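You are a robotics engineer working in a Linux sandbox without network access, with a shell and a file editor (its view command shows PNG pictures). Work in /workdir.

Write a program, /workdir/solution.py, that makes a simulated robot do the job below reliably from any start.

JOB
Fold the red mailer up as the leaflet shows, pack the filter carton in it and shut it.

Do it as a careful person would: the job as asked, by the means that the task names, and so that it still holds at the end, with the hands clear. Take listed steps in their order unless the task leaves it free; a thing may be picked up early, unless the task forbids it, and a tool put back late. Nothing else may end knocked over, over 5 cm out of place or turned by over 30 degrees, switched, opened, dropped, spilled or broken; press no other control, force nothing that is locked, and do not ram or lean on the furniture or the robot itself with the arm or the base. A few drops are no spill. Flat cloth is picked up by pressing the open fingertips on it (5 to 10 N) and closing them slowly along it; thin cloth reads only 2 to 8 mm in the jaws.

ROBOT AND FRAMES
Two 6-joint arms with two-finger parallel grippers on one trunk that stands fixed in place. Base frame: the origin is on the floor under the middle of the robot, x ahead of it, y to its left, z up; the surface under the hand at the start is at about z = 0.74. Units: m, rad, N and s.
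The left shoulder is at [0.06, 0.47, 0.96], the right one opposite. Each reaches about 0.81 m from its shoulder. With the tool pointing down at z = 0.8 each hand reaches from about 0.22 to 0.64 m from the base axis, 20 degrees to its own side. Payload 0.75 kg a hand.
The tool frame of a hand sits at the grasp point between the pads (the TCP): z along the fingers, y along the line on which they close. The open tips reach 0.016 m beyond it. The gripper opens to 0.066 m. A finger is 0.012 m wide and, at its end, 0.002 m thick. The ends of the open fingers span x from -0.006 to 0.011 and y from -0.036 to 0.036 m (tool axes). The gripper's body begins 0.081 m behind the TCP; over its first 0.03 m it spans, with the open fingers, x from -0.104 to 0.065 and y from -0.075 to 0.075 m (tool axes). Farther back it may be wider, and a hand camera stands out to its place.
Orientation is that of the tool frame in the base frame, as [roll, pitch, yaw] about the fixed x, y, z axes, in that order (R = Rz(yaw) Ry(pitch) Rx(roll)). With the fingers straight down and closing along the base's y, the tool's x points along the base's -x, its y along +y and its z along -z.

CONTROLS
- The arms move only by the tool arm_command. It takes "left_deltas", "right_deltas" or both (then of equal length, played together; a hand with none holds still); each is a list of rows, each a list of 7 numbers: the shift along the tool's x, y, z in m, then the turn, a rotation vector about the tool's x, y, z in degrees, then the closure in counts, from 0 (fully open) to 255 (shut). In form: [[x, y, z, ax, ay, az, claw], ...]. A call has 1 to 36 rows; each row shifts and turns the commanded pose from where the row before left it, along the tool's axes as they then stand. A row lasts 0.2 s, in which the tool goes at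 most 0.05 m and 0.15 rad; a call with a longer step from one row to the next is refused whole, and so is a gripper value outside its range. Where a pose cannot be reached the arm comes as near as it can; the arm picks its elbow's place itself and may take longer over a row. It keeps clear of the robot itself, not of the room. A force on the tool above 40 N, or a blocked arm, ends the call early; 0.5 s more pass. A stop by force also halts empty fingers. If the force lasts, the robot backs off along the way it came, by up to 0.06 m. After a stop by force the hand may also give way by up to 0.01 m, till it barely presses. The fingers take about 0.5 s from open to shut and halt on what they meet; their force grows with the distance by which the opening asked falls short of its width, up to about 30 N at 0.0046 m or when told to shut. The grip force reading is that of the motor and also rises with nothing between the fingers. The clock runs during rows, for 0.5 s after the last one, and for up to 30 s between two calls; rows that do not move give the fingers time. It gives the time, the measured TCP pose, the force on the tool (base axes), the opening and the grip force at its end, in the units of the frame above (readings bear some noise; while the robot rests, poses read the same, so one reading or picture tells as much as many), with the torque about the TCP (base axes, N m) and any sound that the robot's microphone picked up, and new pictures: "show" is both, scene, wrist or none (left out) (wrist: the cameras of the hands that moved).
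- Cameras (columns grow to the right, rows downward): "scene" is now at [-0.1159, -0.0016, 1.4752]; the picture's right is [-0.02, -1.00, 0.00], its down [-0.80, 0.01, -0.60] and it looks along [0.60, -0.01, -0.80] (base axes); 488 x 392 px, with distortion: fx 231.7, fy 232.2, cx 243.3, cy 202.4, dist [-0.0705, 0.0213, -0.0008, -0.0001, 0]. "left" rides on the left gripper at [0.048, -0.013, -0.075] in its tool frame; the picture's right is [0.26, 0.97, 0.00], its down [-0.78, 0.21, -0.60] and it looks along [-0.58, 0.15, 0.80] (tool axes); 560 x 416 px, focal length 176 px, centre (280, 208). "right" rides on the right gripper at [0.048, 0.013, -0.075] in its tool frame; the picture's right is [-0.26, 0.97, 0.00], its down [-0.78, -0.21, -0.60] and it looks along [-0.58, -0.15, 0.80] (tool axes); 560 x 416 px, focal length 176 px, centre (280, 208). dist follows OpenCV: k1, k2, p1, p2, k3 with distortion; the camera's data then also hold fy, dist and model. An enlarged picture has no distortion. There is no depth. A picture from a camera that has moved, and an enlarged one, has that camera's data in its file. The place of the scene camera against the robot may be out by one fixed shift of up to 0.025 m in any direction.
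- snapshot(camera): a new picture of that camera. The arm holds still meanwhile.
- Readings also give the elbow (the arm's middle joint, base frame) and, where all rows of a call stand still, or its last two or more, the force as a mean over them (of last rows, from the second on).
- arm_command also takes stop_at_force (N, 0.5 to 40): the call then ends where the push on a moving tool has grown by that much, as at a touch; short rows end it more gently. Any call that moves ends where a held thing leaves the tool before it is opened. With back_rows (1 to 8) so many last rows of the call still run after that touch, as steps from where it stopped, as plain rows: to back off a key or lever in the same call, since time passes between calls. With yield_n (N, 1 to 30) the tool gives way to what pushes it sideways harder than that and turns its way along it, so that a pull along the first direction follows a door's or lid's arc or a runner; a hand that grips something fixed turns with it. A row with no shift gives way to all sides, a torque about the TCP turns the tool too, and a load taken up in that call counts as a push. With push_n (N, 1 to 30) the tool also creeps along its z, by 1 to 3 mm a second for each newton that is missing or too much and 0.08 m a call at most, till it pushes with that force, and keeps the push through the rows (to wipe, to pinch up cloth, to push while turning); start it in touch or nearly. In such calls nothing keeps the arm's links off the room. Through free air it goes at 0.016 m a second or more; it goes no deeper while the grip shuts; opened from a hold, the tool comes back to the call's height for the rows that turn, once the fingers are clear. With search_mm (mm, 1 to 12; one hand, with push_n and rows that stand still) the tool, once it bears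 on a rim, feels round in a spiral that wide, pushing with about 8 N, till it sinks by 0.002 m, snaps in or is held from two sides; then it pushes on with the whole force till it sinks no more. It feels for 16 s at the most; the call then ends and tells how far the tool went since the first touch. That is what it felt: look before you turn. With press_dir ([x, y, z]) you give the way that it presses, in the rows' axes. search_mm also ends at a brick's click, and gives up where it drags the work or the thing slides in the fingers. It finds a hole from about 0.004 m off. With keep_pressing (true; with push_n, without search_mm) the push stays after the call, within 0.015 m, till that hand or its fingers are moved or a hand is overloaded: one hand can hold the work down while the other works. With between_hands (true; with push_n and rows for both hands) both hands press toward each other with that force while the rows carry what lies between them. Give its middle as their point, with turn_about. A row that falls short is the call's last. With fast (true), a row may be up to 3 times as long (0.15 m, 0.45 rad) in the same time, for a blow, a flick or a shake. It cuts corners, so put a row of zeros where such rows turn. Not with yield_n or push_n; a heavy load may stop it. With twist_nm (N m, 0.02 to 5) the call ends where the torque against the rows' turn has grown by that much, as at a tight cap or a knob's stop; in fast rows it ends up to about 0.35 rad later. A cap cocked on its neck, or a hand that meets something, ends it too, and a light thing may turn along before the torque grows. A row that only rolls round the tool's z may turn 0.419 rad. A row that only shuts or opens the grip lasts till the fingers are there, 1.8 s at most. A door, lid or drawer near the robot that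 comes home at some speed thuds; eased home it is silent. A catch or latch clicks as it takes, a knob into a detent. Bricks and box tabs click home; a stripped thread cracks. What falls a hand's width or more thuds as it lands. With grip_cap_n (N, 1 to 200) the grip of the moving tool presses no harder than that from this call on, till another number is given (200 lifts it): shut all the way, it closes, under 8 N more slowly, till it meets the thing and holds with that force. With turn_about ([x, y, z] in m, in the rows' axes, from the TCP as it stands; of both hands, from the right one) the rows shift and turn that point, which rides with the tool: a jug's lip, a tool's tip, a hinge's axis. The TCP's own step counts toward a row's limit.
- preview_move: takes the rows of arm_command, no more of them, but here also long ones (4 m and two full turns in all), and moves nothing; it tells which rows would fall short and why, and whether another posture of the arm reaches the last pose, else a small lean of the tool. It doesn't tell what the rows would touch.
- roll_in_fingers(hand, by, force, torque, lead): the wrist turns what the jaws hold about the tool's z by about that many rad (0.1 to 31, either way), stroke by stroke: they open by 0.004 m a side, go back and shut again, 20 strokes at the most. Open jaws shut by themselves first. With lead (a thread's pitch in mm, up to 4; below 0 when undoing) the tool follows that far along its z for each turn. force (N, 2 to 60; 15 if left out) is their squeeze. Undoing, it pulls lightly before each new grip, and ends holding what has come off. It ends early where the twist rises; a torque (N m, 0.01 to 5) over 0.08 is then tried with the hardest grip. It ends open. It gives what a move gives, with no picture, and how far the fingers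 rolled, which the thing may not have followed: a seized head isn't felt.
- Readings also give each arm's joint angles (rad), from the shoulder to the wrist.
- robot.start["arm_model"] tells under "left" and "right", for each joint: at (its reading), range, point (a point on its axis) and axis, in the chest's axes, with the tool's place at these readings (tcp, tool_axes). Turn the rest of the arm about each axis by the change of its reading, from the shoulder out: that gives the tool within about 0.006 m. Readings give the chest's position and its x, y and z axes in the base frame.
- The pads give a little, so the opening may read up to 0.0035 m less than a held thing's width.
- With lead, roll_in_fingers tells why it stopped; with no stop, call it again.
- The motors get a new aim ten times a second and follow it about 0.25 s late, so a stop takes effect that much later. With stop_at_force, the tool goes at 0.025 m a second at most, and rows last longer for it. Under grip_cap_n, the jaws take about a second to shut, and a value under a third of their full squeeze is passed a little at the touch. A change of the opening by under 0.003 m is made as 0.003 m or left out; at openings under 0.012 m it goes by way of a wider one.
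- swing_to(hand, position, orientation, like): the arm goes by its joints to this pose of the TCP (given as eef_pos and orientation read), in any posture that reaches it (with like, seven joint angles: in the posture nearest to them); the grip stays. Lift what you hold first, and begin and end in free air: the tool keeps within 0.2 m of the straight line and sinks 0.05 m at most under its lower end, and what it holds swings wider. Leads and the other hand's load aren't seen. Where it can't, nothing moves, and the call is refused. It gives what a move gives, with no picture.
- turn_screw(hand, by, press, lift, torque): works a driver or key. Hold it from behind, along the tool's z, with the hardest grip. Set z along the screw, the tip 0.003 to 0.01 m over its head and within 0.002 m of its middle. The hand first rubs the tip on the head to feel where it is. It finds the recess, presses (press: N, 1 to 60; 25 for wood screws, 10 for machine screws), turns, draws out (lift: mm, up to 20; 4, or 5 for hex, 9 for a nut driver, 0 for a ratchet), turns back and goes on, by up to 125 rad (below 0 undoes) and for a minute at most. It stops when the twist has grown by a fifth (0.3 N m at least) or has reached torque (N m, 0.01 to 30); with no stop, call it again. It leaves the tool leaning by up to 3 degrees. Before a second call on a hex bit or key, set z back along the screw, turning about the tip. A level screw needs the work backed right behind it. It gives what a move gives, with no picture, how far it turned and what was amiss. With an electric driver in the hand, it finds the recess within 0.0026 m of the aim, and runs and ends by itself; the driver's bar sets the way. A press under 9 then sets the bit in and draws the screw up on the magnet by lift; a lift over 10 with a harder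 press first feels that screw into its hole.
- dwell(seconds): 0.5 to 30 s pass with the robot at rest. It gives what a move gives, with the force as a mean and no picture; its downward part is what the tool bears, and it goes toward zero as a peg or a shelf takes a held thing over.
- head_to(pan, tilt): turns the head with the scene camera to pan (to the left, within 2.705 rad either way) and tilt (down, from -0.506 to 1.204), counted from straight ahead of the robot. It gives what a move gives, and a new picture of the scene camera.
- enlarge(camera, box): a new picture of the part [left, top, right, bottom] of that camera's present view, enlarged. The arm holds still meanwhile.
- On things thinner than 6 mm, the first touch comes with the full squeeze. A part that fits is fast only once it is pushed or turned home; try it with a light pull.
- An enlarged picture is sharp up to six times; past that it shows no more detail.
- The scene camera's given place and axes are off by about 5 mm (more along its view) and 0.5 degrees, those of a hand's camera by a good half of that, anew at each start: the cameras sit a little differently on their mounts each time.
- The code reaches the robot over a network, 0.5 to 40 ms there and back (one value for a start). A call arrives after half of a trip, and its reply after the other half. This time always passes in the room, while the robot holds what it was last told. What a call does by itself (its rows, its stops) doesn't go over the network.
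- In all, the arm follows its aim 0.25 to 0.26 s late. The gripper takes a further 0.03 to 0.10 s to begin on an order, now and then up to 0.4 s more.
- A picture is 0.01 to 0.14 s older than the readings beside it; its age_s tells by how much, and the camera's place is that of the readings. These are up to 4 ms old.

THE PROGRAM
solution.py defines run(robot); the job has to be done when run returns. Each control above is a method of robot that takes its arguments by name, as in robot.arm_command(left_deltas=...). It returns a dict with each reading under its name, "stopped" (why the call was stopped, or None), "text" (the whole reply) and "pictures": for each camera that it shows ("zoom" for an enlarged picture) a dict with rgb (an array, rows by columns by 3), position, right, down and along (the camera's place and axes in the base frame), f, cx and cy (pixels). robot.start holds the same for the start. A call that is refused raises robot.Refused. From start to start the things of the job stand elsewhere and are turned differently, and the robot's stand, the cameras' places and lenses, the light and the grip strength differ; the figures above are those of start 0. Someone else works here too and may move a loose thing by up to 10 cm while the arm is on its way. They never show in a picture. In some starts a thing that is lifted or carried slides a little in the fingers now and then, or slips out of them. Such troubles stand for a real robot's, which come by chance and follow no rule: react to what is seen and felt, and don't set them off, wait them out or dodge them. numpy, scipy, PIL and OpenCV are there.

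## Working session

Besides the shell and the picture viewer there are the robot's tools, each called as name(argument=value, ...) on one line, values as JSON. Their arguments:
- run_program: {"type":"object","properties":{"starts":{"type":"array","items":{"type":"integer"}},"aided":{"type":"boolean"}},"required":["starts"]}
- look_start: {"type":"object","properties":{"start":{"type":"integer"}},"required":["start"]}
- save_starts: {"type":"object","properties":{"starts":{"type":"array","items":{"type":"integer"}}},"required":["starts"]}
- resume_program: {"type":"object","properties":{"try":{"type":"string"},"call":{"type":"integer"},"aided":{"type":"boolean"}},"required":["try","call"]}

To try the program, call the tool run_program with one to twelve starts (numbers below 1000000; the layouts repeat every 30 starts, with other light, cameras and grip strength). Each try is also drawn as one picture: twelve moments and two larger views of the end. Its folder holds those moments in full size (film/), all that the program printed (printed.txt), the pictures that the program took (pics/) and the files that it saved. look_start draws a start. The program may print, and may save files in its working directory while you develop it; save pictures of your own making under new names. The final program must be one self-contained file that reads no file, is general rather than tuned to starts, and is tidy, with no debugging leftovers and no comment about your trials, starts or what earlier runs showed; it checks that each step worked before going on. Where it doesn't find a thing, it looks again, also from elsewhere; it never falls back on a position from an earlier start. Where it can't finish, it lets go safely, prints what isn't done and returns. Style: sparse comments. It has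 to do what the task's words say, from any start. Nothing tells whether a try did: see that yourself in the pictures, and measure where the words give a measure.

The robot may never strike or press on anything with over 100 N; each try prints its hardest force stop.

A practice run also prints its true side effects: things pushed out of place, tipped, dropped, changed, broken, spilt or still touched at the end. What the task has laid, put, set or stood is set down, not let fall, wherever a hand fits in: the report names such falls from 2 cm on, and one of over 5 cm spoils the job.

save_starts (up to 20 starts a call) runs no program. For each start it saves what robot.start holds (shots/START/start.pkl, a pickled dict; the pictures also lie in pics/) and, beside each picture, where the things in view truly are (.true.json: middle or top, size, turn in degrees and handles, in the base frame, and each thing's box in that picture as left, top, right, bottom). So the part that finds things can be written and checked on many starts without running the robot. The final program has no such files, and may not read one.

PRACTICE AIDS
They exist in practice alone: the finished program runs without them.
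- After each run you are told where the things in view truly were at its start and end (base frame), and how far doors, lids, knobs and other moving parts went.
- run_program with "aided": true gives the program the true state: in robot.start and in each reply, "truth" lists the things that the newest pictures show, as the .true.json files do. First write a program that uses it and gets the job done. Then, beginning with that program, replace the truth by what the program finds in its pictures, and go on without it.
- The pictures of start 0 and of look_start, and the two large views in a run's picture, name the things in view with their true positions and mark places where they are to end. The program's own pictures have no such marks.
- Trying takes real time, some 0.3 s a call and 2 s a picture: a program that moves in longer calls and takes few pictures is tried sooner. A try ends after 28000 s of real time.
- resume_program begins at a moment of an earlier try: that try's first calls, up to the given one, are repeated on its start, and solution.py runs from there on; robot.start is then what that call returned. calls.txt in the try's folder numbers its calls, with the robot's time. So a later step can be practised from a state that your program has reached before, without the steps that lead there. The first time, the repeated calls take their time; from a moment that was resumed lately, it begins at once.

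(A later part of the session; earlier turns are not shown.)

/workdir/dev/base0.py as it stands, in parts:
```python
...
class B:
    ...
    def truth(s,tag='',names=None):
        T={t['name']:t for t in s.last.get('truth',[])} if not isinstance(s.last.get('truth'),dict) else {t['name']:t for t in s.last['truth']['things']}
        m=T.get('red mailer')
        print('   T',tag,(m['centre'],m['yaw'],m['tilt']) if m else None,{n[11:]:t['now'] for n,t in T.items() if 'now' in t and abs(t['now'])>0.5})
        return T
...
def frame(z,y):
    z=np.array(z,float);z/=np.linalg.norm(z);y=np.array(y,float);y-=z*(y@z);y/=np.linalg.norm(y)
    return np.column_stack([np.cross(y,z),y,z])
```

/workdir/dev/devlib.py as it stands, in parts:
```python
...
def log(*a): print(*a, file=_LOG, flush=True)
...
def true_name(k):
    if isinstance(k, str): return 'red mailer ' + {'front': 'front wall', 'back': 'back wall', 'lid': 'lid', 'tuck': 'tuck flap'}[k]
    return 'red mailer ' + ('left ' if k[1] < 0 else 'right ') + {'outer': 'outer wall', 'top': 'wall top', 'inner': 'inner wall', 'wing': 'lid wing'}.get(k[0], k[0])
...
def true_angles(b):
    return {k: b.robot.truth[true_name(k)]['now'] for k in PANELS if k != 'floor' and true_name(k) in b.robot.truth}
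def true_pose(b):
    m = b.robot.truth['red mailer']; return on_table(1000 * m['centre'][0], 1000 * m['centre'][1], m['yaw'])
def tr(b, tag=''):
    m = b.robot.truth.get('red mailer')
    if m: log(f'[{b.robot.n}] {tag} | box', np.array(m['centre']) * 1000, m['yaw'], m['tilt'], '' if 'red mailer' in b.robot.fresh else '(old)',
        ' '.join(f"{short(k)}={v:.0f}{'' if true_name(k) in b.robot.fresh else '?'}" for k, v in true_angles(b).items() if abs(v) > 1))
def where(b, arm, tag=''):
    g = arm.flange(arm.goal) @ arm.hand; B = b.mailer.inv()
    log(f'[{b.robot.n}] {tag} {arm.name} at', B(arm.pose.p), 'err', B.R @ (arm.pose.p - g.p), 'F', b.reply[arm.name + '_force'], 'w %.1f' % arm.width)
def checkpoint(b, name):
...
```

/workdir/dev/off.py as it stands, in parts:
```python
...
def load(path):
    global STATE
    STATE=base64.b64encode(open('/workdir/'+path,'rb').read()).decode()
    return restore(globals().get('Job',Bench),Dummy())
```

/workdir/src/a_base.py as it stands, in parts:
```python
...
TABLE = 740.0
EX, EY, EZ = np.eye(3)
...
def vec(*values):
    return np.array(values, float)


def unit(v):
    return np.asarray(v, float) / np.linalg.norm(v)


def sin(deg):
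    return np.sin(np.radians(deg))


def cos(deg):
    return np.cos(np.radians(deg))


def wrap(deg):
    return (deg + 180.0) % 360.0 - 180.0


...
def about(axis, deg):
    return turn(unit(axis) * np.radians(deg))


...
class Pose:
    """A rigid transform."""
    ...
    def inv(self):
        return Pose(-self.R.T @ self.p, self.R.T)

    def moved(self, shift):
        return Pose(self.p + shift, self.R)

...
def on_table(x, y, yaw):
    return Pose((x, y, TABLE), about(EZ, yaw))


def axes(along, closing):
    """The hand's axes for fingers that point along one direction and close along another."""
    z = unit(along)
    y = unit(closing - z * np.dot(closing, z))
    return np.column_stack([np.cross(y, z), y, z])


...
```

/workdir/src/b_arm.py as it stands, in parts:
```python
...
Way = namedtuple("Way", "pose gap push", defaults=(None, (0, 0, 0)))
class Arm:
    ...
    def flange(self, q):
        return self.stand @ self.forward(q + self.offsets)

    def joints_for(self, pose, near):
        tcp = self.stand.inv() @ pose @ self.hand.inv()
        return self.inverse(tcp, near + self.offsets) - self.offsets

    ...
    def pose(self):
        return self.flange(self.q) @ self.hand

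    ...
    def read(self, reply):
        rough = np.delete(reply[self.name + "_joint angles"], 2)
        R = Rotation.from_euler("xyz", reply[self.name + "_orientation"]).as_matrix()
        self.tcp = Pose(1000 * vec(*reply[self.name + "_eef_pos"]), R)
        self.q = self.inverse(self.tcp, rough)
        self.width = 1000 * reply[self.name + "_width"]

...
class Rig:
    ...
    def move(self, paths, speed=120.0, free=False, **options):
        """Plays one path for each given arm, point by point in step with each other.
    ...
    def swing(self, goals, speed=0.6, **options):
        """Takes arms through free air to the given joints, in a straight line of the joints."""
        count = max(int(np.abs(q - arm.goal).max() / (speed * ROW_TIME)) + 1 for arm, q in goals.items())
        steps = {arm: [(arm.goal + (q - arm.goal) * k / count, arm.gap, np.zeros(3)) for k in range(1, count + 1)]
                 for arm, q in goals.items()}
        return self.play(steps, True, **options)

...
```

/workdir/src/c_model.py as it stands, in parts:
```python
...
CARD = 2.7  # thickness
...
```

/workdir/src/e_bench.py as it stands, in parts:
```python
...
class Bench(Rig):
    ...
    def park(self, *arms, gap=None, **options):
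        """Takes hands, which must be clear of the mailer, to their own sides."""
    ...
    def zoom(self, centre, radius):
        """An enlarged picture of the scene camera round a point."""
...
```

```bash
cd /workdir; cat src/d_vision.py src/e_bench.py; cat dev/devlib.py dev/xlib.py dev/x5.py dev/x1.py build.py dev/off.py
```

```text
# ---------------------------------------------------------------- pictures

class View:
    """A picture without distortion, and the camera that took it."""

    def __init__(self, picture, pose=None):
        self.rgb = cv2.GaussianBlur(picture["rgb"].astype(np.float32), (0, 0), 0.7)
        self.red = self.rgb[..., 0] - 1.25 * self.rgb[..., 1]
        self.f, self.centre = picture["f"], vec(picture["cx"], picture["cy"]) - 0.5
        R = Rotation.from_matrix(np.column_stack([picture[k] for k in ("right", "down", "along")])).as_matrix()
        self.told = Pose(1000 * vec(*picture["position"]), R)
        self.pose = pose or self.told

    def pixels(self, local):
        return self.centre + self.f * local[..., :2] / np.maximum(local[..., 2:], 1.0)

    def project(self, points):
        return self.pixels(self.pose.inv()(points))

    @staticmethod
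    def sample(image, uv):
        return ndimage.map_coordinates(image, [uv[..., 1], uv[..., 0]], order=1, cval=np.nan)

    def from_above(self, xs, ys, z):
        grid = np.stack([*np.meshgrid(xs, ys), np.full((len(ys), len(xs)), z)], -1)
        uv = self.project(grid).astype(np.float32)
        return cv2.remap(self.rgb, uv[..., 0], uv[..., 1], cv2.INTER_LINEAR)

    def steps(self, image, uv, normals, reach):
        """How much an image falls at each half pixel along the normals, and how bright it is to either side."""
        line = uv[:, None] + np.arange(-reach - 3, reach + 3.1, 0.5)[:, None] * normals[:, None]
        values, light = self.sample(image, line), np.nan_to_num(self.sample(self.rgb[..., 0], line))
        return np.nan_to_num(values[:, 5:-7] - values[:, 7:-5]), light[:, :-12], light[:, 12:]

    def card_edges(self, uv, normals, reach):
        fall, inside, outside = self.steps(self.red, uv, normals, reach)
        return fall * (outside > 0.7 * inside)  # a black finger in front of the card makes no edge

    def finger_edges(self, uv, normals, reach):
        return self.steps(-self.rgb[..., 0], uv, normals, reach)[0]


def outward_normals(uv):
    along = uv[:, 1] - uv[:, 0]
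    normals = np.c_[along[:, 1], -along[:, 0]]
    normals /= np.maximum(np.linalg.norm(normals, axis=1, keepdims=True), 1e-9)
    return normals * np.where(((uv[:, 2] - uv[:, 0]) * normals).sum(1) < 0, -1, 1)[:, None]


def strongest(profiles, reach):
    """The offset in pixels and the height of each profile's peak."""
    i, k = np.arange(len(profiles)), np.clip(profiles.argmax(1), 1, profiles.shape[1] - 2)
    a, b, c = profiles[i, k - 1], profiles[i, k], profiles[i, k + 1]
    return 0.5 * (k + np.clip(0.5 * (a - c) / np.minimum(a - 2 * b + c, -1e-6), -1, 1)) - reach, b


Fit = namedtuple("Fit", "x hits information")


def fit_edges(view, edges, model, spread, reaches, start=None):
    """Finds the x for which model(x), rim points in the camera's frame, lies on the picture's edges."""
    spread = np.asarray(spread, float)
    x = np.zeros(len(spread)) if start is None else np.array(start, float)
    for reach in reaches:
        local = model(x)
        uv = view.pixels(local)
        normals = outward_normals(uv)
        offset, height = strongest(edges(uv[:, 0], normals, reach), reach)
        seen = (height > max(4.0, 0.25 * np.percentile(height, 90))) & (local[:, 0, 2] > 20)
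        J = np.stack([((view.pixels(model(x + d)[:, 0]) - uv[:, 0]) * normals).sum(1) / d.sum()
                      for d in np.diag(spread * 1e-3)], 1)
        step, scale = np.zeros(len(x)), max(reach / 6, 0.5)
        for _ in range(8):
            weight = seen / (1 + ((offset - J @ step) / scale) ** 2) / scale**2
            information = J.T @ (J * weight[:, None])
            step = np.linalg.solve(information + np.diag(spread**-2), J.T @ (weight * offset) - x / spread**2)
        x = x + step
    return Fit(x, seen & (np.abs(offset - J @ step) < 1.0), information)


def wood_or_red(rgb):
    """1 for red card, -1 for the bench and other bright things, 0 for what is dark or unseen."""
    r, g = rgb[..., 0], rgb[..., 1]
    red = (r > 1.75 * g) & (r > 30)
    bright = ~red & (r > 0.7 * np.median(r[red])) if red.any() else ~red
    return red.astype(np.float32) - bright


def shadow(angles, pose, eye, origin, cell, size):
    """The mailer's outline as it is seen from the eye against the bench."""
    mask = np.zeros((size, size), np.uint8)
    for name, frame in placed(angles).items():
        corners = (pose @ frame)(np.c_[PANELS[name].corners, np.zeros(len(PANELS[name].corners))])
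        flat = eye + (corners - eye) * ((TABLE - eye[2]) / (corners[:, 2:] - eye[2]))
        cv2.fillPoly(mask, [np.round(((flat[:, :2] - origin) / cell + size // 2) * 8).astype(np.int32)], 1, shift=3)
    return mask


def search_mailer(view, angles, around, yaws, reach):
    """The pose on the bench at which the mailer's outline covers the red best, and how well."""
    cell, size = 3.0, 201
    half = size // 2 + int(reach / cell)
    ticks = np.arange(-half, half + 1) * cell
    ground = wood_or_red(view.from_above(around[0] + ticks, around[1] + ticks, TABLE))
    best = (-np.inf, None)
    for yaw in yaws:
        mask = shadow(angles, on_table(*around[:2], yaw), view.pose.p, around[:2], cell, size)
        border = cv2.dilate(mask, np.ones((9, 9), np.uint8)) - mask
        scores = cv2.matchTemplate(ground, mask.astype(np.float32) - border, cv2.TM_CCORR)
        _, score, _, at = cv2.minMaxLoc(scores)
        shift = (vec(*at) - int(reach / cell)) * cell
        best = max(best, (score / mask.sum(), on_table(*(around[:2] + shift), yaw)), key=lambda b: b[0])
    return best


def camera_from_blank(view, mailer, spread, reaches):
    """The camera's pose from the outline of the flat blank."""
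    local = (view.pose.inv() @ mailer)(FLAT_RIM)
    fit = fit_edges(view, view.card_edges, lambda x: small_pose(x).inv()(local), spread, reaches)
    return view.pose @ small_pose(fit.x), fit


def blank_from_camera(view, mailer, reaches):
    def model(x):
        return (view.pose.inv() @ mailer @ Pose((x[0], x[1], 0), about(EZ, x[2])))(FLAT_RIM)

    fit = fit_edges(view, view.card_edges, model, (20, 20, 10), reaches)
    return mailer @ Pose((*fit.x[:2], 0), about(EZ, fit.x[2])), fit


def fit_arm(arm, shots, mailer, mount):
    """Fits the arm's stand, its joint offsets and its camera's mount to pictures of the flat blank."""
    spread = np.r_[[15] * 3, np.radians([0.7] * 3), np.radians([1, 1, 1, 3, 3, 3]), [5] * 3, np.radians([1] * 3)]
    floor = np.diag(np.r_[[0.3] * 3, np.radians([0.06] * 3)] ** 2)

    def adopt(x):
        arm.stand = Pose(mailer.p) @ small_pose(x[:6]) @ Pose(-mailer.p)
        arm.offsets, arm.lens = x[6:12], mount @ small_pose(x[12:])

    def misses(x):
        adopt(x)
        return np.concatenate([w @ ((arm.flange(q) @ arm.lens).inv() @ seen).twist() for q, seen, w in found]
                              + [x / spread])

    x, found = np.zeros(18), []
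    wide, narrow = (30, 30, 20, 20, 12, 8, 5, 3, 3), (12, 8, 5, 3, 3)
    for reaches in (wide, wide, narrow):
        adopt(x)
        found = []
        for q, view in shots:
            view.pose = arm.flange(q) @ arm.lens
            seen, fit = camera_from_blank(view, mailer, np.r_[[15] * 3, np.radians([5] * 3)], reaches)
            if fit.hits.sum() > 100:
                cover = 4 * np.linalg.inv(fit.information + 1e-6 * np.eye(6)) + floor
                found.append((q, seen, np.linalg.cholesky(np.linalg.inv(cover)).T))
        if len(found) < 3:
            return False
        x = least_squares(misses, x, x_scale=spread, loss="soft_l1", max_nfev=25).x
    left_over = np.linalg.norm(misses(x)[:-18].reshape(-1, 6), axis=1)
    arm.quality = np.round(left_over, 1)
    return np.sum(left_over < 7) >= 6


def fit_fingers(arm, views, mount):
    """Finds the fingertips against the hand's camera."""
    view = views[0]
    view.rgb = np.median([v.rgb for v in views], axis=0)
    local, points = mount.inv(), finger_rim()
    fit = fit_edges(view, view.finger_edges, lambda x: local(points + x), [4] * 3, (12, 12, 8, 5, 3, 3))
    arm.hand = arm.lens @ local @ Pose(fit.x) @ TIP
    return fit.hits.mean() > 0.7


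# ---------------------------------------------------------------- finding things

class Bench(Rig):
    """The robot with what it knows of its own errors and of the things in front of it."""

    def __init__(self, robot):
        super().__init__(robot)
        self.eye, self.mailer, self.angles = None, None, {}
        self.scene = None

    def park(self, *arms, gap=None, **options):
        """Takes hands, which must be clear of the mailer, to their own sides."""
        paths = {}
        for arm in arms:
            here = arm.flange(arm.goal) @ arm.hand
            up = here.moved(EZ * max(0.0, TABLE + 190 - here.p[2]))
            if arm.margin(arm.joints_for(up, arm.goal)) > 0.05:
                paths[arm] = [Way(up, gap)]
        if paths:
            self.move(paths, 180, free=True)
        goals = {arm: arm.joints_for(Pose((300, -arm.sign * 300, TABLE + 220), DOWN), vec(0, 0, 1.5, 0, 1.5, 0))
                 for arm in arms}
        self.swing(goals, **options)

    def zoom(self, centre, radius):
        """An enlarged picture of the scene camera round a point."""
        local = (self.eye or self.scene.told).inv()(centre)
        u, v = self.scene.pixels(local)
        rows, columns = self.scene.red.shape
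        half = np.clip(self.scene.f * radius / local[2], rows / 12, rows / 2) * vec(columns / rows, 1)
        middle = np.clip((u, v), half, vec(columns, rows) - half)
        box = [int(round(e)) for e in (*(middle - half), *(middle + half))]
        return View(self.robot.enlarge(camera="scene", box=box)["pictures"]["zoom"], self.eye)

    def find_blank(self):
        """Finds the flat blank and sets the scene camera right by it."""
        for pan, tilt in ((0.0, 0.98), (0.3, 0.9), (-0.3, 0.9)):
            self.scene = View(self.take(self.robot.head_to(pan=pan, tilt=tilt))["pictures"]["scene"])
            self.eye = None
            middle = vec(400, 0, TABLE)
            score, pose = search_mailer(self.zoom(middle, 380), {}, middle, np.arange(-180, 180, 4), 280)
            if score < 0.6:
                continue
            view = self.zoom(pose((0, 50, 0)), 220)
            pose, _ = blank_from_camera(view, pose, (16, 12, 8, 6))
            eye, fit = camera_from_blank(view, pose, np.r_[[25] * 3, np.radians([1.5] * 3)], (10, 8, 5, 3, 3, 3))
            if fit.hits.mean() > 0.55:
                self.eye, self.mailer = eye, pose
                return
        raise Failure("the flat mailer was not found")

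    def blank_has_moved(self):
        view = self.zoom(self.mailer((0, 50, 0)), 220)
        pose, fit = blank_from_camera(view, self.mailer, (5, 3, 3))
        return fit.hits.mean() < 0.4 or np.abs(pose(FLAT_RIM[:, 0]) - self.mailer(FLAT_RIM[:, 0])).max() > 1.0

    def calibrate(self, arm):
        """Looks at the blank from several postures to learn where the fingertips truly are."""
        target = self.mailer((0, 30, 0))
        home = np.degrees(np.arctan2(*(arm.shoulder - target)[1::-1]))
        shots = []
        for side, lean, distance, roll in ((0, 20, 150, 1.6), (45, 35, 130, 1.0), (55, 15, 110, 0.3),
                                           (10, 5, 120, -0.6), (-10, 30, 140, -1.5), (-55, 20, 110, -0.9),
                                           (-50, 40, 150, 0.0), (-20, 45, 160, 0.9), (0, 25, 100, 0.1)):
            for ease in (0, 8, 16):
                heading = home - arm.sign * side
                back = vec(sin(lean + ease) * cos(heading), sin(lean + ease) * sin(heading), cos(lean + ease))
                q = arm.joints_for(Pose(target + distance * back, axes(-back, EY)), vec(0, 0, 1.5, 0, 1.5, 0))
                q[5] = roll
                if arm.margin(q) > 0.12:
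                    reply = self.swing({arm: q}, show="wrist")
                    view = View(reply["pictures"][arm.name])
                    mount = arm.tcp.inv() @ view.told
                    shots.append((arm.q, view))
                    break
        self.park(arm)
        return fit_arm(arm, shots, self.mailer, mount) and fit_fingers(arm, [view for _, view in shots], mount)

    def get_bearings(self):
        self.park(*self.arms, gap=OPEN)
        self.find_blank()
        for arm in self.arms:
            for _ in range(3):
                good = self.calibrate(arm)
                if self.blank_has_moved():
                    self.refind_blank()
                elif good:
                    break
            else:
                raise Failure(f"the {arm.name} hand could not be measured against the mailer")

    def refind_blank(self):
        middle = self.mailer.p
        score, pose = search_mailer(self.zoom(middle, 380), {}, middle, np.arange(-180, 180, 4), 200)
        self.mailer, fit = blank_from_camera(self.zoom(pose((0, 50, 0)), 220), pose, (16, 12, 8, 5, 3, 3))
        if fit.hits.mean() < 0.4:
            raise Failure("the flat mailer was lost from sight")


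# ---- dev only
import pickle, base64, zlib, time, traceback
np.set_printoptions(precision=1, suppress=True, linewidth=200)
_LOG = open('log.txt', 'w')
def log(*a): print(*a, file=_LOG, flush=True)
class Spy:
    def __init__(s, robot, n=0):
        s.robot, s.start, s.n, s.Refused, s.truth, s.hist = robot, robot.start, n, robot.Refused, {}, []
        s.fresh = set(); s.note(robot.start)
    def note(s, r):
        if 'truth' in r:
            s.fresh = {t['name'] for t in r['truth']}
            s.truth.update({t['name']: t for t in r['truth']})
    def __getattr__(s, name):
        def call(**kw):
            r = getattr(s.robot, name)(**kw); s.n += 1; s.note(r)
            for k in r:
                if 'sound' in k or 'hear' in k or 'micro' in k: log('   SOUND', s.n, k, r[k])
            if r.get('stopped'): log('   STOPPED', s.n, r['stopped'])
            return r
        return call
def true_name(k):
    if isinstance(k, str): return 'red mailer ' + {'front': 'front wall', 'back': 'back wall', 'lid': 'lid', 'tuck': 'tuck flap'}[k]
    return 'red mailer ' + ('left ' if k[1] < 0 else 'right ') + {'outer': 'outer wall', 'top': 'wall top', 'inner': 'inner wall', 'wing': 'lid wing'}.get(k[0], k[0])
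def short(k): return k if isinstance(k, str) else ('L' if k[1] < 0 else 'R') + k[0].replace('front ', 'f').replace('back ', 'b')
def true_angles(b):
    return {k: b.robot.truth[true_name(k)]['now'] for k in PANELS if k != 'floor' and true_name(k) in b.robot.truth}
def true_pose(b):
    m = b.robot.truth['red mailer']; return on_table(1000 * m['centre'][0], 1000 * m['centre'][1], m['yaw'])
def tr(b, tag=''):
    m = b.robot.truth.get('red mailer')
    if m: log(f'[{b.robot.n}] {tag} | box', np.array(m['centre']) * 1000, m['yaw'], m['tilt'], '' if 'red mailer' in b.robot.fresh else '(old)',
        ' '.join(f"{short(k)}={v:.0f}{'' if true_name(k) in b.robot.fresh else '?'}" for k, v in true_angles(b).items() if abs(v) > 1))
def where(b, arm, tag=''):
    g = arm.flange(arm.goal) @ arm.hand; B = b.mailer.inv()
    log(f'[{b.robot.n}] {tag} {arm.name} at', B(arm.pose.p), 'err', B.R @ (arm.pose.p - g.p), 'F', b.reply[arm.name + '_force'], 'w %.1f' % arm.width)
def checkpoint(b, name):
    r, rep = b.robot, b.reply; b.robot = None; b.reply = {k: v for k, v in rep.items() if k not in ('pictures', 'truth')}
    keep = {k: getattr(b.scene, k) for k in ('rgb', 'red')}; b.scene.rgb = None; b.scene.red = np.zeros(keep['red'].shape, bool)
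    def plain(o):
        if isinstance(o, Arm): return ('@armref', o.name)
        if isinstance(o, Pose): return ('@pose', o.p, o.R)
        if isinstance(o, View): return ('@view', plain(o.__dict__))
        if isinstance(o, dict): return {k: plain(v) for k, v in o.items()}
        if isinstance(o, (list, tuple)) and type(o) in (list, tuple): return type(o)(plain(v) for v in o)
        return o
    st = (plain(b.__dict__), {a.name: plain(a.__dict__) for a in b.arms}, r.n, r.truth)
    open(f'ck_{name}.pkl', 'wb').write(zlib.compress(pickle.dumps(st)))
    b.robot, b.reply = r, rep; b.scene.__dict__.update(keep); log(f'== checkpoint {name} at call {r.n}, t={rep.get("time_s")}')
def restore(cls, robot):
    d, arms, n, truth = pickle.loads(zlib.decompress(base64.b64decode(STATE)))
    spy = Spy(robot, n); spy.truth = {**truth, **spy.truth}
    b = cls.__new__(cls); A = {k: Arm.__new__(Arm) for k in arms}
    def live(o):
        if isinstance(o, tuple) and o and isinstance(o[0], str) and o[0][:1] == '@':
            if o[0] == '@armref': return A[o[1]]
            if o[0] == '@pose': return Pose(o[1], o[2])
            v = View.__new__(View); v.__dict__.update(live(o[1])); return v
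        if isinstance(o, dict): return {k: live(v) for k, v in o.items()}
        if type(o) in (list, tuple): return type(o)(live(v) for v in o)
        return o
    for k in arms: A[k].__dict__.update(live(arms[k]))
    b.__dict__.update(live(d)); b.robot = spy
    return b
def run(robot):
    t0 = time.time(); cls = globals().get('Job', Bench)
    b = restore(cls, robot) if STATE else cls(Spy(robot))
    try: experiment(b)
    except Exception: log(traceback.format_exc()[-1200:]); print('EXC')
    log('done: calls', b.robot.n, 'real %.0f' % (time.time() - t0))
def hand(b, arm, P, out, lean, side=0.0, flip=None, roll=0.0):
    """pose with the fingers leaning toward `out` (box frame); side: which point across the gap is put on P (+ = lower finger)"""
    out = unit(vec(*out[:2], 0)); along = -out * sin(lean) - EZ * cos(lean); low = out * cos(lean) - EZ * sin(lean)
    opts = []
    for f in ((1, -1) if flip is None else (flip,)):
        R = axes(along, f * low) @ about(EZ, roll)
        pose = b.mailer @ Pose(vec(*P) - side * low, R)
        q = arm.joints_for(pose, arm.goal); opts.append((abs(q[5]) + abs(q[3]) * 0.3 - 5 * min(arm.margin(q), 0.05) * 20, pose))
    return min(opts, key=lambda o: o[0])[1]
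def goto(b, d, gap=None):
    b.swing({a: a.joints_for(p, vec(0, 0, 1.5, 0, 1.5, 0)) for a, p in d.items()})
def look(b, tag, P=(0, 0, 30), r=170):
    v = b.zoom(b.mailer(P), r); tr(b, tag); return v
def torques(b, arm):
    ax, pts, tcp = arm.chain(arm.q)
    F, T = vec(*b.reply[arm.name + '_force']), vec(*b.reply[arm.name + '_wrist_torque'])
    return 1e-3 * np.cross(ax, tcp.p - pts) @ F + ax @ T
def felt(b, arm, tag=''):
    droop, play = arm.sag(arm.q)
    s = (arm.aim + droop - arm.q) / play
    ax, pts, tcp = arm.chain(arm.q)
    J = 1e-3 * np.cross(ax, tcp(TIP.p) - pts)
    tau = -STIFFNESS * play * (s - arm.direction)
    w = 1 / (STIFFNESS * play); w[5] = 0
    F = np.linalg.lstsq(J * w[:, None], tau * w, rcond=None)[0]
    g = arm.flange(arm.goal) @ arm.hand; B = b.mailer.inv()
    log(f'[{b.robot.n}] {tag}', 'at', B(arm.pose.p), 'err', B.R @ (arm.pose.p - g.p), 'Fest', B.R @ F, 'dir', arm.direction.astype(int), 's', s, 'dq', np.degrees(arm.q - arm.goal), 'tau', np.round(torques(b, arm), 2).tolist())
def ang(b, k): return b.robot.truth[true_name(k)]['now']
def sync(b):
    """take the mailer's pose from the truth (shifted into my frame)"""
    t = true_pose(b)
    if not hasattr(b, 'shift'): b.shift = b.mailer @ t.inv()
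    b.mailer = b.shift @ t
def flip_for(b, arm, R, P):
    best = []
    for f in (1, -1):
        q = arm.joints_for(b.mailer @ Pose(P, R @ np.diag([f, f, 1])), vec(0, 0, 1.5, 0, 1.5, 0))
        best.append((abs(q[5]), f))
    return min(best)[1]
def pinch(b, arm, key, C, out, length, top=55, cap=5, P=10, f=None, quiet=False, step=4):
    C, out = vec(*C, 0), vec(*out, 0)
    c = lambda a: out * cos(a) + EZ * sin(a)
    R = lambda a: axes(out * sin(a) - EZ * cos(a), c(a))
    f = f or flip_for(b, arm, R(0), C)
    def at(point, a, across): return b.mailer @ Pose(point - across * c(a), R(a) @ np.diag([f, f, 1]))
    O = lambda s, z, a: at(C + out * s + EZ * z, a, 32)
    arm.gap = 64
    goto(b, {arm: O(length + 6, 70, -8)})
    b.move({arm: [Way(O(length + 6, 12, -8))]}, 60, free=True)
    b.move({arm: [Way(O(length + 6, 1, -8)), Way(O(length + 6, 1, -8), None, (0, 0, -2))]}, 25); where(b, arm, 'touch')
    b.move({arm: [Way(O(length - 1, 1, -8), None, b.mailer.R @ (-2 * out - 2 * EZ)), Way(O(length - 1, 1, -2.4), None, (0, 0, -P))]}, 20); where(b, arm, 'pressed'); tr(b)
    b.move({arm: [Way(O(length - 1, 1, -2.4), 0, (0, 0, -P))]}, 20, grip_cap_n=cap); where(b, arm, 'closed G=%.1f' % b.reply[arm.name + '_gripper_force'])
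    gap = min(arm.width, 64); back = gap - length
    I = C + out * (length - 1 - 32 - gap / 2) + EZ * (CARD + 1)
    def peek():
        if quiet: return
        v = View(b.robot.snapshot(camera=arm.name)['pictures'][arm.name]) if not hasattr(arm, 'v') else arm.v
        arm.v = v; u = v.pixels(v.told.inv()(arm.tcp0((3.5, f * 31, 14))))
        b.robot.enlarge(camera=arm.name, box=[int(u[0] - 47), int(u[1] - 35), int(u[0] + 47), int(u[1] + 35)])
    arm.tcp0 = arm.tcp; peek()
    for th in range(step, top + 1, step):
        ways = []
        for t in (th - step / 2, th):
            a = np.degrees(np.arctan2(length * sin(t) - CARD, length * cos(t) + back)); g = np.hypot(length * sin(t), length * cos(t) + back)
            ways.append(Way(at(I - 2 * out, a, -g / 2 - 2), 0, (0, 0, -P)))
        b.move({arm: ways}, 40); where(b, arm, '%d a=%.1f G=%.1f' % (th, ang(b, key), b.reply[arm.name + '_gripper_force']))
        if th <= 32: peek()
        if th == 8 and not quiet: b.take(b.robot.dwell(seconds=5)); where(b, arm, 'dwell a=%.1f' % ang(b, key))
        if arm.width < 45: break
    look(b, 'top')
    p = ways[-1].pose
    b.move({arm: [Way(p, 66), Way(p, 66), Way(p, 66), Way(p, 66), Way(p.moved(-p.R[:, 2] * 30 + b.mailer.R @ out * 3), 66), Way(p.moved(-p.R[:, 2] * 30 + EZ * 50))]}, 60, grip_cap_n=200); tr(b, 'released')
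    b.park(arm); look(b, 'end'); sync(b)
def experiment(b):
    L, R = b.left, b.right
    sync(b)
    for a in ((L, 'front', (-70, -51.5), (0, -1), 53, 48, 12, 18), (R, ('inner', 1), (148.2, 20), (1, 0), 51.1, 60, 14, 18, None, True, 10)):
        log('------', a[1:])
        try: pinch(b, *a)
        except Failure as e:
            log(e); b.park(a[0], gap=66, grip_cap_n=200); look(b, 'x'); sync(b)
def experiment(b):
    b.get_bearings(); tr(b); log(b.mailer.p, b.mailer.yaw, b.left.quality, b.right.quality)
    checkpoint(b, 'cal')
import sys,glob,base64,zlib,pickle
src=''.join(open(f).read() for f in sorted(glob.glob('/workdir/src/*.py')))
if len(sys.argv)>1:
    src+=open('/workdir/dev/devlib.py').read()+open(sys.argv[1]).read()
    raw=open(sys.argv[2],'rb').read() if len(sys.argv)>2 else b''
    src+='\nSTATE=%r\n'%base64.b64encode(raw).decode()
    if raw: print('resume at call',pickle.loads(zlib.decompress(raw))[2])
compile(src,'solution.py','exec'); open('/workdir/solution.py','w').write(src)
import sys,glob,pickle,zlib,base64,os
src=''.join(open(f).read() for f in sorted(glob.glob('/workdir/src/*.py')))
os.chdir('/tmp')
exec(src); exec(open('/workdir/dev/devlib.py').read()); exec(open('/workdir/dev/xlib.py').read())
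class Dummy:
    start={}; Refused=Exception
def load(path):
    global STATE
    STATE=base64.b64encode(open('/workdir/'+path,'rb').read()).decode()
    return restore(globals().get('Job',Bench),Dummy())
```

View /workdir/start0/pics/000_scene.png

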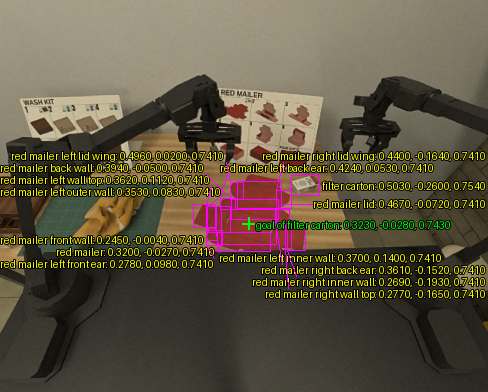

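```bash
cd /workdir; cat > src/g_hands.py <<'EOF'


# ---------------------------------------------------------------- hands at the mailer

READY = vec(0, 0, 1.5, 0, 1.5, 0)


def heading(azimuth):
    return vec(cos(azimuth), sin(azimuth), 0)


def leaning(azimuth, lean, camera):
    """The axes of a hand that leans toward one azimuth, with its large camera toward another."""
    back = heading(azimuth) * sin(lean) + EZ * cos(lean)
    tip = about(heading(azimuth + 90), lean)
    return axes(-back, tip @ heading(camera + 90))


def mirrored(pose, side):
    flip = np.diag([side, 1.0, 1.0])
    return Pose(flip @ pose.p, flip @ pose.R @ np.diag([1.0, side, 1.0]))


class Hands(Bench):
    """Moves that are given in the mailer's frame."""

    def at(self, point, R, side=1):
        """A pose at the mailer, given for its right side."""
        return self.mailer @ mirrored(Pose(point, R), side)

    def arm_at(self, side):
        return self.right if side > 0 else self.left

    def planned(self, arm):
        return arm.flange(arm.goal) @ arm.hand

    def reach(self, arm, pose, gap, back=40.0, up=50.0):
        """Brings a hand through free air to a pose."""
        above = pose.moved(EZ * up - pose.R[:, 2] * back)
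        arm.gap = gap
        self.swing({arm: arm.joints_for(above, READY)})
        self.move({arm: [Way(pose)]}, 90, free=True)

    def press(self, arm, pose, gap, force):
        """Sets the fingertips down and presses."""
        self.reach(arm, pose.moved(EZ * 8), gap)
        self.move({arm: [Way(pose), Way(pose, None, -EZ * force / 2), Way(pose, None, -EZ * force)]}, 40)

    def leave(self, *arms, back=40.0, up=50.0, gap=None):
        paths = {}
        for arm in arms:
            here = self.planned(arm)
            paths[arm] = [Way(here, gap), Way(here.moved(EZ * 6 - here.R[:, 2] * 6)),
                          Way(here.moved(EZ * up - here.R[:, 2] * back))]
        self.move(paths, 120, free=True)
EOF
cat > dev/xlib.py <<'EOF'
def look(b, tag, P=(0, 30, 30), r=230):
    v = b.zoom(b.mailer(P), r); tr(b, tag); return v
def ang(b, k): return b.robot.truth[true_name(k)]['now']
def sync(b):
    """take the mailer's pose from the truth (shifted into my frame)"""
    t = true_pose(b)
    if not hasattr(b, 'shift'): b.shift = b.mailer @ t.inv()
    b.mailer = b.shift @ t; b.angles = true_angles(b)
EOF
sed -i "s/globals().get('Job', Bench)/globals().get('Job', Hands)/" dev/devlib.py; sed -i "s/globals().get('Job',Bench)/globals().get('Job',Hands)/" dev/off.py
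cat > dev/x2.py <<'EOF'
def experiment(b):
    L, R = b.left, b.right
    sync(b); look(b, 'start')
    for P, spot, a0, da, shift in ((8, (0, 20), 60, -40, (0, 0, 0)), (4, (0, 20), 60, -40, (0, 0, 0)), (8, (0, 20), 60, 0, (20, 30, 0))):
        p = b.at((*spot, CARD), leaning(0, 0, a0))
        log('q', L.joints_for(p, READY))
        b.press(L, p, 64, P); where(b, L, 'pressed')
        e = Pose(p.p + shift, about(EZ, da) @ p.R)
        b.move({L: [Way(e, None, -EZ * P)]}, 50); where(b, L, 'turned %d' % da); tr(b)
        b.leave(L); b.park(L); look(b, 'after'); sync(b)
EOF
cat > x.sh <<'EOF'
#!/bin/bash
# x.sh dev/xN.py [ck]
cd /workdir; cat dev/xlib.py $1 > /tmp/x.py; python3 build.py /tmp/x.py $2
EOF
chmod +x x.sh; ./x.sh dev/x2.py runs/008_start19/ck_cal.pkl; python3 -c "
exec(open('/workdir/dev/off.py').read())
b=load('runs/008_start19/ck_cal.pkl'); print(b.mailer.p,b.mailer.yaw); print(np.round(leaning(0,0,0),2)); print(np.round(leaning(0,30,90),2)); print(b.left.limits)
print(b.left.joints_for(b.at((0,20,3),leaning(0,0,60)),READY))"
```

```text
resume at call 29
[376.6 -23.  740. ] -3.414253050644638
[[-1.  0. -0.]
 [ 0.  1. -0.]
 [ 0.  0. -1.]]
[[-0.  -0.9 -0.5]
 [-1.   0.  -0. ]
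 [ 0.   0.5 -0.9]]
[[-3.1  3.1]
 [-1.8  1.2]
 [ 0.   3.1]
 [-3.1  3.1]
 [-1.8  2.2]
 [-3.1  3.1]]
[ 1.   1.   1.  -0.   1.1  2. ]
```

resume_program(try="008_start19", call=29, aided=true)

```text
start 19: the program ran to its end; ended at 111 s after 25 calls; force stops 0; side effects: none; picture: runs/020_start19/film.png
truly, at the start (base frame, m): red mailer middle [0.371, -0.014, 0.741], turned -3.0 degrees; filter carton middle [0.377, -0.326, 0.754], turned 134.0 degrees; red mailer inside top [0.372, -0.01, 0.743], turned -3.0 degrees; red mailer back wall middle [0.375, 0.065, 0.741], turned to -0.0 degrees (shut 90.0, open 0.0); red mailer lid middle [0.379, 0.141, 0.741], turned to -0.0 degrees (shut 90.0, open 0.0); red mailer left back ear middle [0.268, 0.068, 0.741], turned to 0.0 degrees (shut 90.0, open 0.0); red mailer left lid wing middle [0.283, 0.146, 0.741], turned to 0.0 degrees (shut 90.0, open 0.0); red mailer left outer wall middle [0.257, -0.008, 0.741], turned to -0.0 degrees (shut 90.0, open 0.0); red mailer right back ear middle [0.482, 0.058, 0.741], turned to 0.0 degrees (shut 90.0, open 0.0); red mailer right lid wing middle [0.475, 0.137, 0.741], turned to 0.0 degrees (shut 90.0, open 0.0); red mailer tuck flap middle [0.383, 0.213, 0.741], turned to -0.0 degrees (shut 90.0, open 0.0); red mailer left wall top middle [0.227, -0.006, 0.741], turned to -0.0 degrees (shut 90.0, open 0.0); red mailer right outer wall middle [0.486, -0.019, 0.741], turned to -0.0 degrees (shut 90.0, open 0.0); red mailer front wall middle [0.368, -0.091, 0.741], turned to 0.0 degrees (shut 90.0, open 0.0); red mailer left inner wall middle [0.198, -0.005, 0.741], turned to -0.0 degrees (shut 90.0, open 0.0); red mailer left front ear middle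 [0.26, -0.085, 0.741], turned to -0.0 degrees (shut 90.0, open 0.0)
truly, at the end (base frame, m): red mailer middle [0.393, 0.001, 0.742], turned -4.0 degrees; filter carton middle [0.377, -0.326, 0.754], turned 134.0 degrees; red mailer inside top [0.394, 0.005, 0.743], turned -4.0 degrees; hair towel middle [0.376, 0.426, 0.763], its own corners [[0.356, 0.417, 0.745], [0.482, 0.329, 0.748], [0.467, 0.51, 0.745], [0.265, 0.562, 0.745]], 33% lying open; red mailer tuck flap middle [0.411, 0.227, 0.742], turned to -0.0 degrees (shut 90.0, open 0.0); red mailer left lid wing middle [0.309, 0.163, 0.742], turned to 0.0 degrees (shut 90.0, open 0.0); red mailer lid middle [0.405, 0.155, 0.742], turned to 0.0 degrees (shut 90.0, open 0.0); red mailer left back ear middle [0.292, 0.085, 0.742], turned to 0.1 degrees (shut 90.0, open 0.0); red mailer left front ear middle [0.281, -0.067, 0.742], turned to 0.0 degrees (shut 90.0, open 0.0); red mailer front wall middle [0.387, -0.077, 0.742], turned to 0.1 degrees (shut 90.0, open 0.0); red mailer back wall middle [0.399, 0.079, 0.742], turned to 0.0 degrees (shut 90.0, open 0.0); red mailer right lid wing middle [0.501, 0.148, 0.742], turned to 0.0 degrees (shut 90.0, open 0.0); red mailer right front ear middle [0.494, -0.084, 0.742], turned to 0.0 degrees (shut 90.0, open 0.0); red mailer left outer wall middle [0.279, 0.01, 0.742], turned to 0.1 degrees (shut 90.0, open 0.0); red mailer left wall top middle [0.249, 0.012, 0.742], turned to -0.0 degrees (shut 90.0, open 0.0); red mailer left inner wall middle [0.22, 0.014, 0.742], turned to -0.0 degrees (shut 90.0, open 0.0)
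truly, parts that move: red mailer back wall turns from 90 (shut) to 0 (open) degrees: -0 at the start, -0 to 0.1 on the way, 0 at the end; red mailer lid turns from 90 (shut) to 0 (open) degrees: -0 at the start, -0 to -0 on the way, 0 at the end; red mailer left back ear turns from 90 (shut) to 0 (open) degrees: 0 at the start, 0 to 0.1 on the way, 0.1 at the end; red mailer left lid wing turns from 90 (shut) to 0 (open) degrees: 0 at the start, 0 to 0 on the way, 0 at the end; red mailer left outer wall turns from 90 (shut) to 0 (open) degrees: -0 at the start, -0 to 0.1 on the way, 0.1 at the end; red mailer right back ear turns from 90 (shut) to 0 (open) degrees: 0 at the start, 0 to 0 on the way, 0 at the end; red mailer right lid wing turns from 90 (shut) to 0 (open) degrees: 0 at the start, 0 to 0 on the way, 0 at the end; red mailer tuck flap turns from 90 (shut) to 0 (open) degrees: -0 at the start, -0 to -0 on the way, -0 at the end
```

```bash
cd /workdir; cat $(ls -d runs/* | tail -1)/log.txt
```

```text
[30] start | box [371. -14. 741.] -3.0 0  
q [ 1.   1.   1.  -0.   1.1  2. ]
[33] pressed left at [-1.2 20.5  3.7] err [-1.2  0.5  1. ] F [-0.8, 1.2, 15.2] w 66.1
[34] turned -40 left at [-7.9 15.7  3.6] err [-7.9 -4.3  0.9] F [-4.5, 3.0, 12.1] w 66.1
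[34]  | box [374. -14. 741.] -4.0 0  
[38] after | box [374. -14. 742.] -4.0 0  
q [ 1.   1.   1.  -0.   1.1  1.9]
[41] pressed left at [-1.5 19.6  3.7] err [-1.5 -0.4  1. ] F [-0.6, 0.9, 12.2] w 66.1
[42] turned -40 left at [-6.  16.3  3.7] err [-6.  -3.7  1. ] F [-4.3, 2.1, 6.4] w 66.1
[42]  | box [384. -10. 742.] -5.0 0  
[46] after | box [385. -10. 742.] -5.0 0  
q [ 1.   1.   1.  -0.   1.1  1.9]
[49] pressed left at [-0.6 18.9  3.7] err [-0.6 -1.1  1. ] F [4.3, -4.5, 15.4] w 65.8
[50] turned 0 left at [10.9 45.   3.8] err [-6.2 -6.8  1.1] F [3.1, -9.9, 2.9] w 65.8
[50]  | box [392.   1. 742.] -5.0 0  
[54] after | box [393.   1. 742.] -4.0 0  
done: calls 54 real 58
```

```bash
cd /workdir; python3 - <<'EOF'
s=open('src/g_hands.py').read()
i=s.index('    def reach(self')
s=s[:i]+'''    def reach(self, poses, gap, back=40.0, up=50.0):
        """Brings hands through free air to their poses."""
        goals = {}
        for arm, pose in poses.items():
            arm.gap = gap
            goals[arm] = arm.joints_for(pose.moved(EZ * up - pose.R[:, 2] * back), READY)
        self.swing(goals)
        self.move({arm: [Way(pose)] for arm, pose in poses.items()}, 90, free=True)

    def press(self, poses, gap, force, **approach):
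        """Sets fingertips down and presses."""
        self.reach({arm: pose.moved(EZ * 8) for arm, pose in poses.items()}, gap, **approach)
        self.move({arm: [Way(pose, None, -EZ * force * part) for part in (0, 0.5, 1)] for arm, pose in poses.items()}, 40)

    def leave(self, *arms, back=40.0, up=50.0, gap=None):
        paths = {}
        for arm in arms:
            here = self.planned(arm)
            paths[arm] = [Way(here, gap), Way(here.moved(EZ * 6 - here.R[:, 2] * 6)),
                          Way(here.moved(EZ * up - here.R[:, 2] * back))]
        self.move(paths, 120, free=True)

    def slide(self, spots, shift, angle):
        """Drags the mailer by fingertips on it, turning it about the middle between them."""
        middle = np.mean(list(spots.values()), axis=0)
        poses = {arm: Pose(spot, leaning(-90 * arm.sign * 1.25, 25, 0)) for arm, spot in spots.items()}
        self.press(poses, 0, DRAG_FORCE, back=0, up=70)
        paths = {arm: [] for arm in spots}
        for arm, spot in spots.items():
            for part in np.linspace(0, 1, 7)[1:]:
                now, then = (middle + p * shift + about(EZ, p * angle) @ (spot - middle) for p in (part, part - 0.01))
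                paths[arm].append(Way(Pose(now, poses[arm].R), None, DRAG_FORCE * (0.55 * unit(now - then) - EZ)))
        self.move(paths, 80)
        self.leave(*spots, back=0, up=70)

    def shift_once(self, goal, pivot):
        """One stroke toward a pose. The mailer is turned only where it has room all round."""
        here = self.mailer(pivot)
        angle, shift = wrap(goal.yaw - self.mailer.yaw), goal(pivot) - here
        if abs(angle) > 20:
            shift = (TURNING_PLACE - here) * (1, 1, 0)
        if np.linalg.norm(shift) > 35 or abs(angle) < 3:
            self.slide({self.right if here[1] + shift[1] / 2 < 0 else self.left: here}, shift, 0)
        else:
            angle /= np.ceil(abs(angle) / 64)
            self.slide({arm: here - arm.sign * 80 * heading(90 - angle / 2) for arm in self.arms}, shift, angle)
'''
s=s.replace("READY = vec(0, 0, 1.5, 0, 1.5, 0)\n","READY = vec(0, 0, 1.5, 0, 1.5, 0)\nTURNING_PLACE = vec(380, 25, TABLE)\nDRAG_FORCE = 5.0\n")
open('src/g_hands.py','w').write(s)
EOF
cat > dev/x2.py <<'EOF'
def experiment(b):
    L, R = b.left, b.right
    sync(b); look(b, 'start')
    for goal in (on_table(380, -10, -60), on_table(385, -10, 0)):
        for k in range(5):
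            if abs(wrap(goal.yaw - b.mailer.yaw)) < 4 and np.linalg.norm(goal.p - b.mailer.p) < 12: break
            b.shift_once(goal, vec(0, 40, CARD)); look(b, 'stroke'); sync(b); log(b.mailer.p, b.mailer.yaw)
    b.park(L, R); look(b, 'end'); sync(b); checkpoint(b, 'flat')
EOF
./x.sh dev/x2.py runs/008_start19/ck_cal.pkl
```

```text
resume at call 29
```

resume_program(try="008_start19", call=29, aided=true)

```text
start 19: the program ran to its end; ended at 126 s after 46 calls; force stops 0; side effects: none; picture: runs/021_start19/film.png
truly, at the start (base frame, m): red mailer middle [0.371, -0.014, 0.741], turned -3.0 degrees; filter carton middle [0.377, -0.326, 0.754], turned 134.0 degrees; red mailer inside top [0.372, -0.01, 0.743], turned -3.0 degrees; red mailer back wall middle [0.375, 0.065, 0.741], turned to -0.0 degrees (shut 90.0, open 0.0); red mailer lid middle [0.379, 0.141, 0.741], turned to -0.0 degrees (shut 90.0, open 0.0); red mailer left back ear middle [0.268, 0.068, 0.741], turned to 0.0 degrees (shut 90.0, open 0.0); red mailer left lid wing middle [0.283, 0.146, 0.741], turned to 0.0 degrees (shut 90.0, open 0.0); red mailer left outer wall middle [0.257, -0.008, 0.741], turned to -0.0 degrees (shut 90.0, open 0.0); red mailer right back ear middle [0.482, 0.058, 0.741], turned to 0.0 degrees (shut 90.0, open 0.0); red mailer right lid wing middle [0.475, 0.137, 0.741], turned to 0.0 degrees (shut 90.0, open 0.0); red mailer tuck flap middle [0.383, 0.213, 0.741], turned to -0.0 degrees (shut 90.0, open 0.0); red mailer left wall top middle [0.227, -0.006, 0.741], turned to -0.0 degrees (shut 90.0, open 0.0); red mailer right outer wall middle [0.486, -0.019, 0.741], turned to -0.0 degrees (shut 90.0, open 0.0); red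 mailer front wall middle [0.368, -0.091, 0.741], turned to 0.0 degrees (shut 90.0, open 0.0); red mailer left inner wall middle [0.198, -0.005, 0.741], turned to -0.0 degrees (shut 90.0, open 0.0); red mailer left front ear middle [0.26, -0.085, 0.741], turned to -0.0 degrees (shut 90.0, open 0.0)
truly, at the end (base frame, m): red mailer middle [0.379, -0.001, 0.742], turned -3.0 degrees; filter carton middle [0.377, -0.326, 0.754], turned 134.0 degrees; red mailer inside top [0.379, 0.003, 0.743], turned -3.0 degrees; hair towel middle [0.376, 0.426, 0.763], its own corners [[0.356, 0.417, 0.745], [0.482, 0.329, 0.748], [0.467, 0.51, 0.745], [0.265, 0.562, 0.745]], 33% lying open; red mailer tuck flap middle [0.391, 0.225, 0.742], turned to 0.1 degrees (shut 90.0, open 0.0); red mailer left lid wing middle [0.291, 0.159, 0.742], turned to 0.6 degrees (shut 90.0, open 0.0); red mailer lid middle [0.387, 0.153, 0.742], turned to 0.0 degrees (shut 90.0, open 0.0); red mailer left front ear middle [0.267, -0.072, 0.742], turned to 0.1 degrees (shut 90.0, open 0.0); red mailer front wall middle [0.374, -0.079, 0.742], turned to 0.3 degrees (shut 90.0, open 0.0); red mailer left back ear middle [0.276, 0.081, 0.742], turned to 0.6 degrees (shut 90.0, open 0.0); red mailer right lid wing middle [0.483, 0.148, 0.742], turned to 0.5 degrees (shut 90.0, open 0.0); red mailer back wall middle [0.383, 0.077, 0.742], turned to -0.0 degrees (shut 90.0, open 0.0); red mailer right front ear middle [0.482, -0.084, 0.742], turned to 0.3 degrees (shut 90.0, open 0.0); red mailer left outer wall middle [0.264, 0.005, 0.742], turned to 0.0 degrees (shut 90.0, open 0.0); red mailer left wall top middle [0.234, 0.007, 0.742], turned to -0.0 degrees (shut 90.0, open 0.0); red mailer right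 back ear middle [0.49, 0.069, 0.742], turned to 0.5 degrees (shut 90.0, open 0.0)
truly, parts that move: red mailer back wall turns from 90 (shut) to 0 (open) degrees: -0 at the start, -0 to -0 on the way, -0 at the end; red mailer lid turns from 90 (shut) to 0 (open) degrees: -0 at the start, -0 to 0.1 on the way, 0 at the end; red mailer left back ear turns from 90 (shut) to 0 (open) degrees: 0 at the start, 0 to 0.6 on the way, 0.6 at the end; red mailer left lid wing turns from 90 (shut) to 0 (open) degrees: 0 at the start, 0 to 0.6 on the way, 0.6 at the end; red mailer left outer wall turns from 90 (shut) to 0 (open) degrees: -0 at the start, -0 to 0.1 on the way, 0 at the end; red mailer right back ear turns from 90 (shut) to 0 (open) degrees: 0 at the start, 0 to 0.5 on the way, 0.5 at the end; red mailer right lid wing turns from 90 (shut) to 0 (open) degrees: 0 at the start, 0 to 0.5 on the way, 0.5 at the end; red mailer tuck flap turns from 90 (shut) to 0 (open) degrees: -0 at the start, -0 to 0.1 on the way, 0.1 at the end
```

```bash
cd /workdir; cat $(ls -d runs/* | tail -1)/log.txt
```

```text
[30] start | box [371. -14. 741.] -3.0 0  
[36] stroke | box [372.  -5. 742.] -31.0 0  
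[377.6 -14.  740. ] -31.414253050644636
[42] stroke | box [362.   6. 742.] -46.0 0  
[367.7  -3.  740. ] -46.41425305064464
[48] stroke | box [377.  -3. 742.] -56.0 0  
[382.7 -12.1 740. ] -56.414253050644646
[54] stroke | box [344.  11. 742.] -56.0 0  
[349.8   2.2 740. ] -56.414253050644646
[60] stroke | box [366.   3. 742.] -26.0 0  
[371.7  -6.  740. ] -26.414253050644636
[66] stroke | box [374.  -2. 742.] -13.0 0  
[379.7 -11.1 740. ] -13.414253050644637
[72] stroke | box [379.  -1. 742.] -3.0 0  
[384.7 -10.1 740. ] -3.4142530506446382
[75] end | box [379.  -1. 742.] -3.0 0  
== checkpoint flat at call 75, t=126.1
done: calls 75 real 90
```

```bash
cd /workdir; cat >> dev/xlib.py <<'EOF'
def pinch(b, arm, key, C, az, length, cam, top=55, cap=20, P=20, step=6, tilt0=-2.4, verbose=True):
    C, out = vec(*C, 0), heading(az)
    c = lambda a: out * cos(a) + EZ * sin(a)
    def at(point, a, across): return b.at(point - across * c(a), leaning(az, -a, cam))
    O = lambda s, z, a: at(C + out * s + EZ * z, a, 32)
    b.reach({arm: O(length + 6, 10, -8)}, 64)
    b.move({arm: [Way(O(length + 6, 1, -8)), Way(O(length + 6, 1, -8), None, (0, 0, -2))]}, 25); where(b, arm, 'touch')
    b.move({arm: [Way(O(length - 1, 1, -8), None, b.mailer.R @ (-2 * out - 2 * EZ)), Way(O(length - 1, 1, tilt0), None, (0, 0, -P))]}, 20); where(b, arm, 'pressed'); tr(b)
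    b.move({arm: [Way(O(length - 1, 1, tilt0), 0, (0, 0, -P))]}, 20, grip_cap_n=cap); where(b, arm, 'closed G=%.1f' % b.reply[arm.name + '_gripper_force']); tr(b)
    gap = min(arm.width, 64); back = gap - length
    I = C + out * (length - 1 - 32 - gap / 2) + EZ * (CARD + 1)
    for th in range(step, top + 1, step):
        ways = []
        for t in (th - step / 2, th):
            a = np.degrees(np.arctan2(length * sin(t) - CARD, length * cos(t) + back)); g = np.hypot(length * sin(t), length * cos(t) + back)
            ways.append(Way(at(I - 2 * out, a, -g / 2 - 2), 0, (0, 0, -P)))
        b.move({arm: ways}, 40)
        if verbose: where(b, arm, '%d a=%.1f G=%.1f' % (th, ang(b, key), b.reply[arm.name + '_gripper_force']))
        if arm.width < 40: break
    look(b, 'top')
    p = ways[-1].pose
    b.move({arm: [Way(p, 66), Way(p, 66), Way(p, 66), Way(p, 66), Way(p.moved(-p.R[:, 2] * 30 + b.mailer.R @ out * 3), 66), Way(p.moved(-p.R[:, 2] * 30 + EZ * 50))]}, 60, grip_cap_n=200); tr(b, 'released')
    b.park(arm); look(b, 'end'); sync(b)
EOF
cat > dev/x2.py <<'EOF'
def experiment(b):
    L, R = b.left, b.right
    for a in ((R, 'front', (-40, -51.5), -90, 53, 0, 48, 22, 24), (L, 'tuck', (0, 204.3), 90, 46.5, 0, 48, 18, 20)):
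        log('------', a[1:])
        try: pinch(b, *a)
        except Failure as e:
            log(e); b.park(a[0], gap=66, grip_cap_n=200); look(b, 'x'); sync(b)
EOF
./x.sh dev/x2.py runs/021_start19/ck_flat.pkl
```

```text
resume at call 75
```

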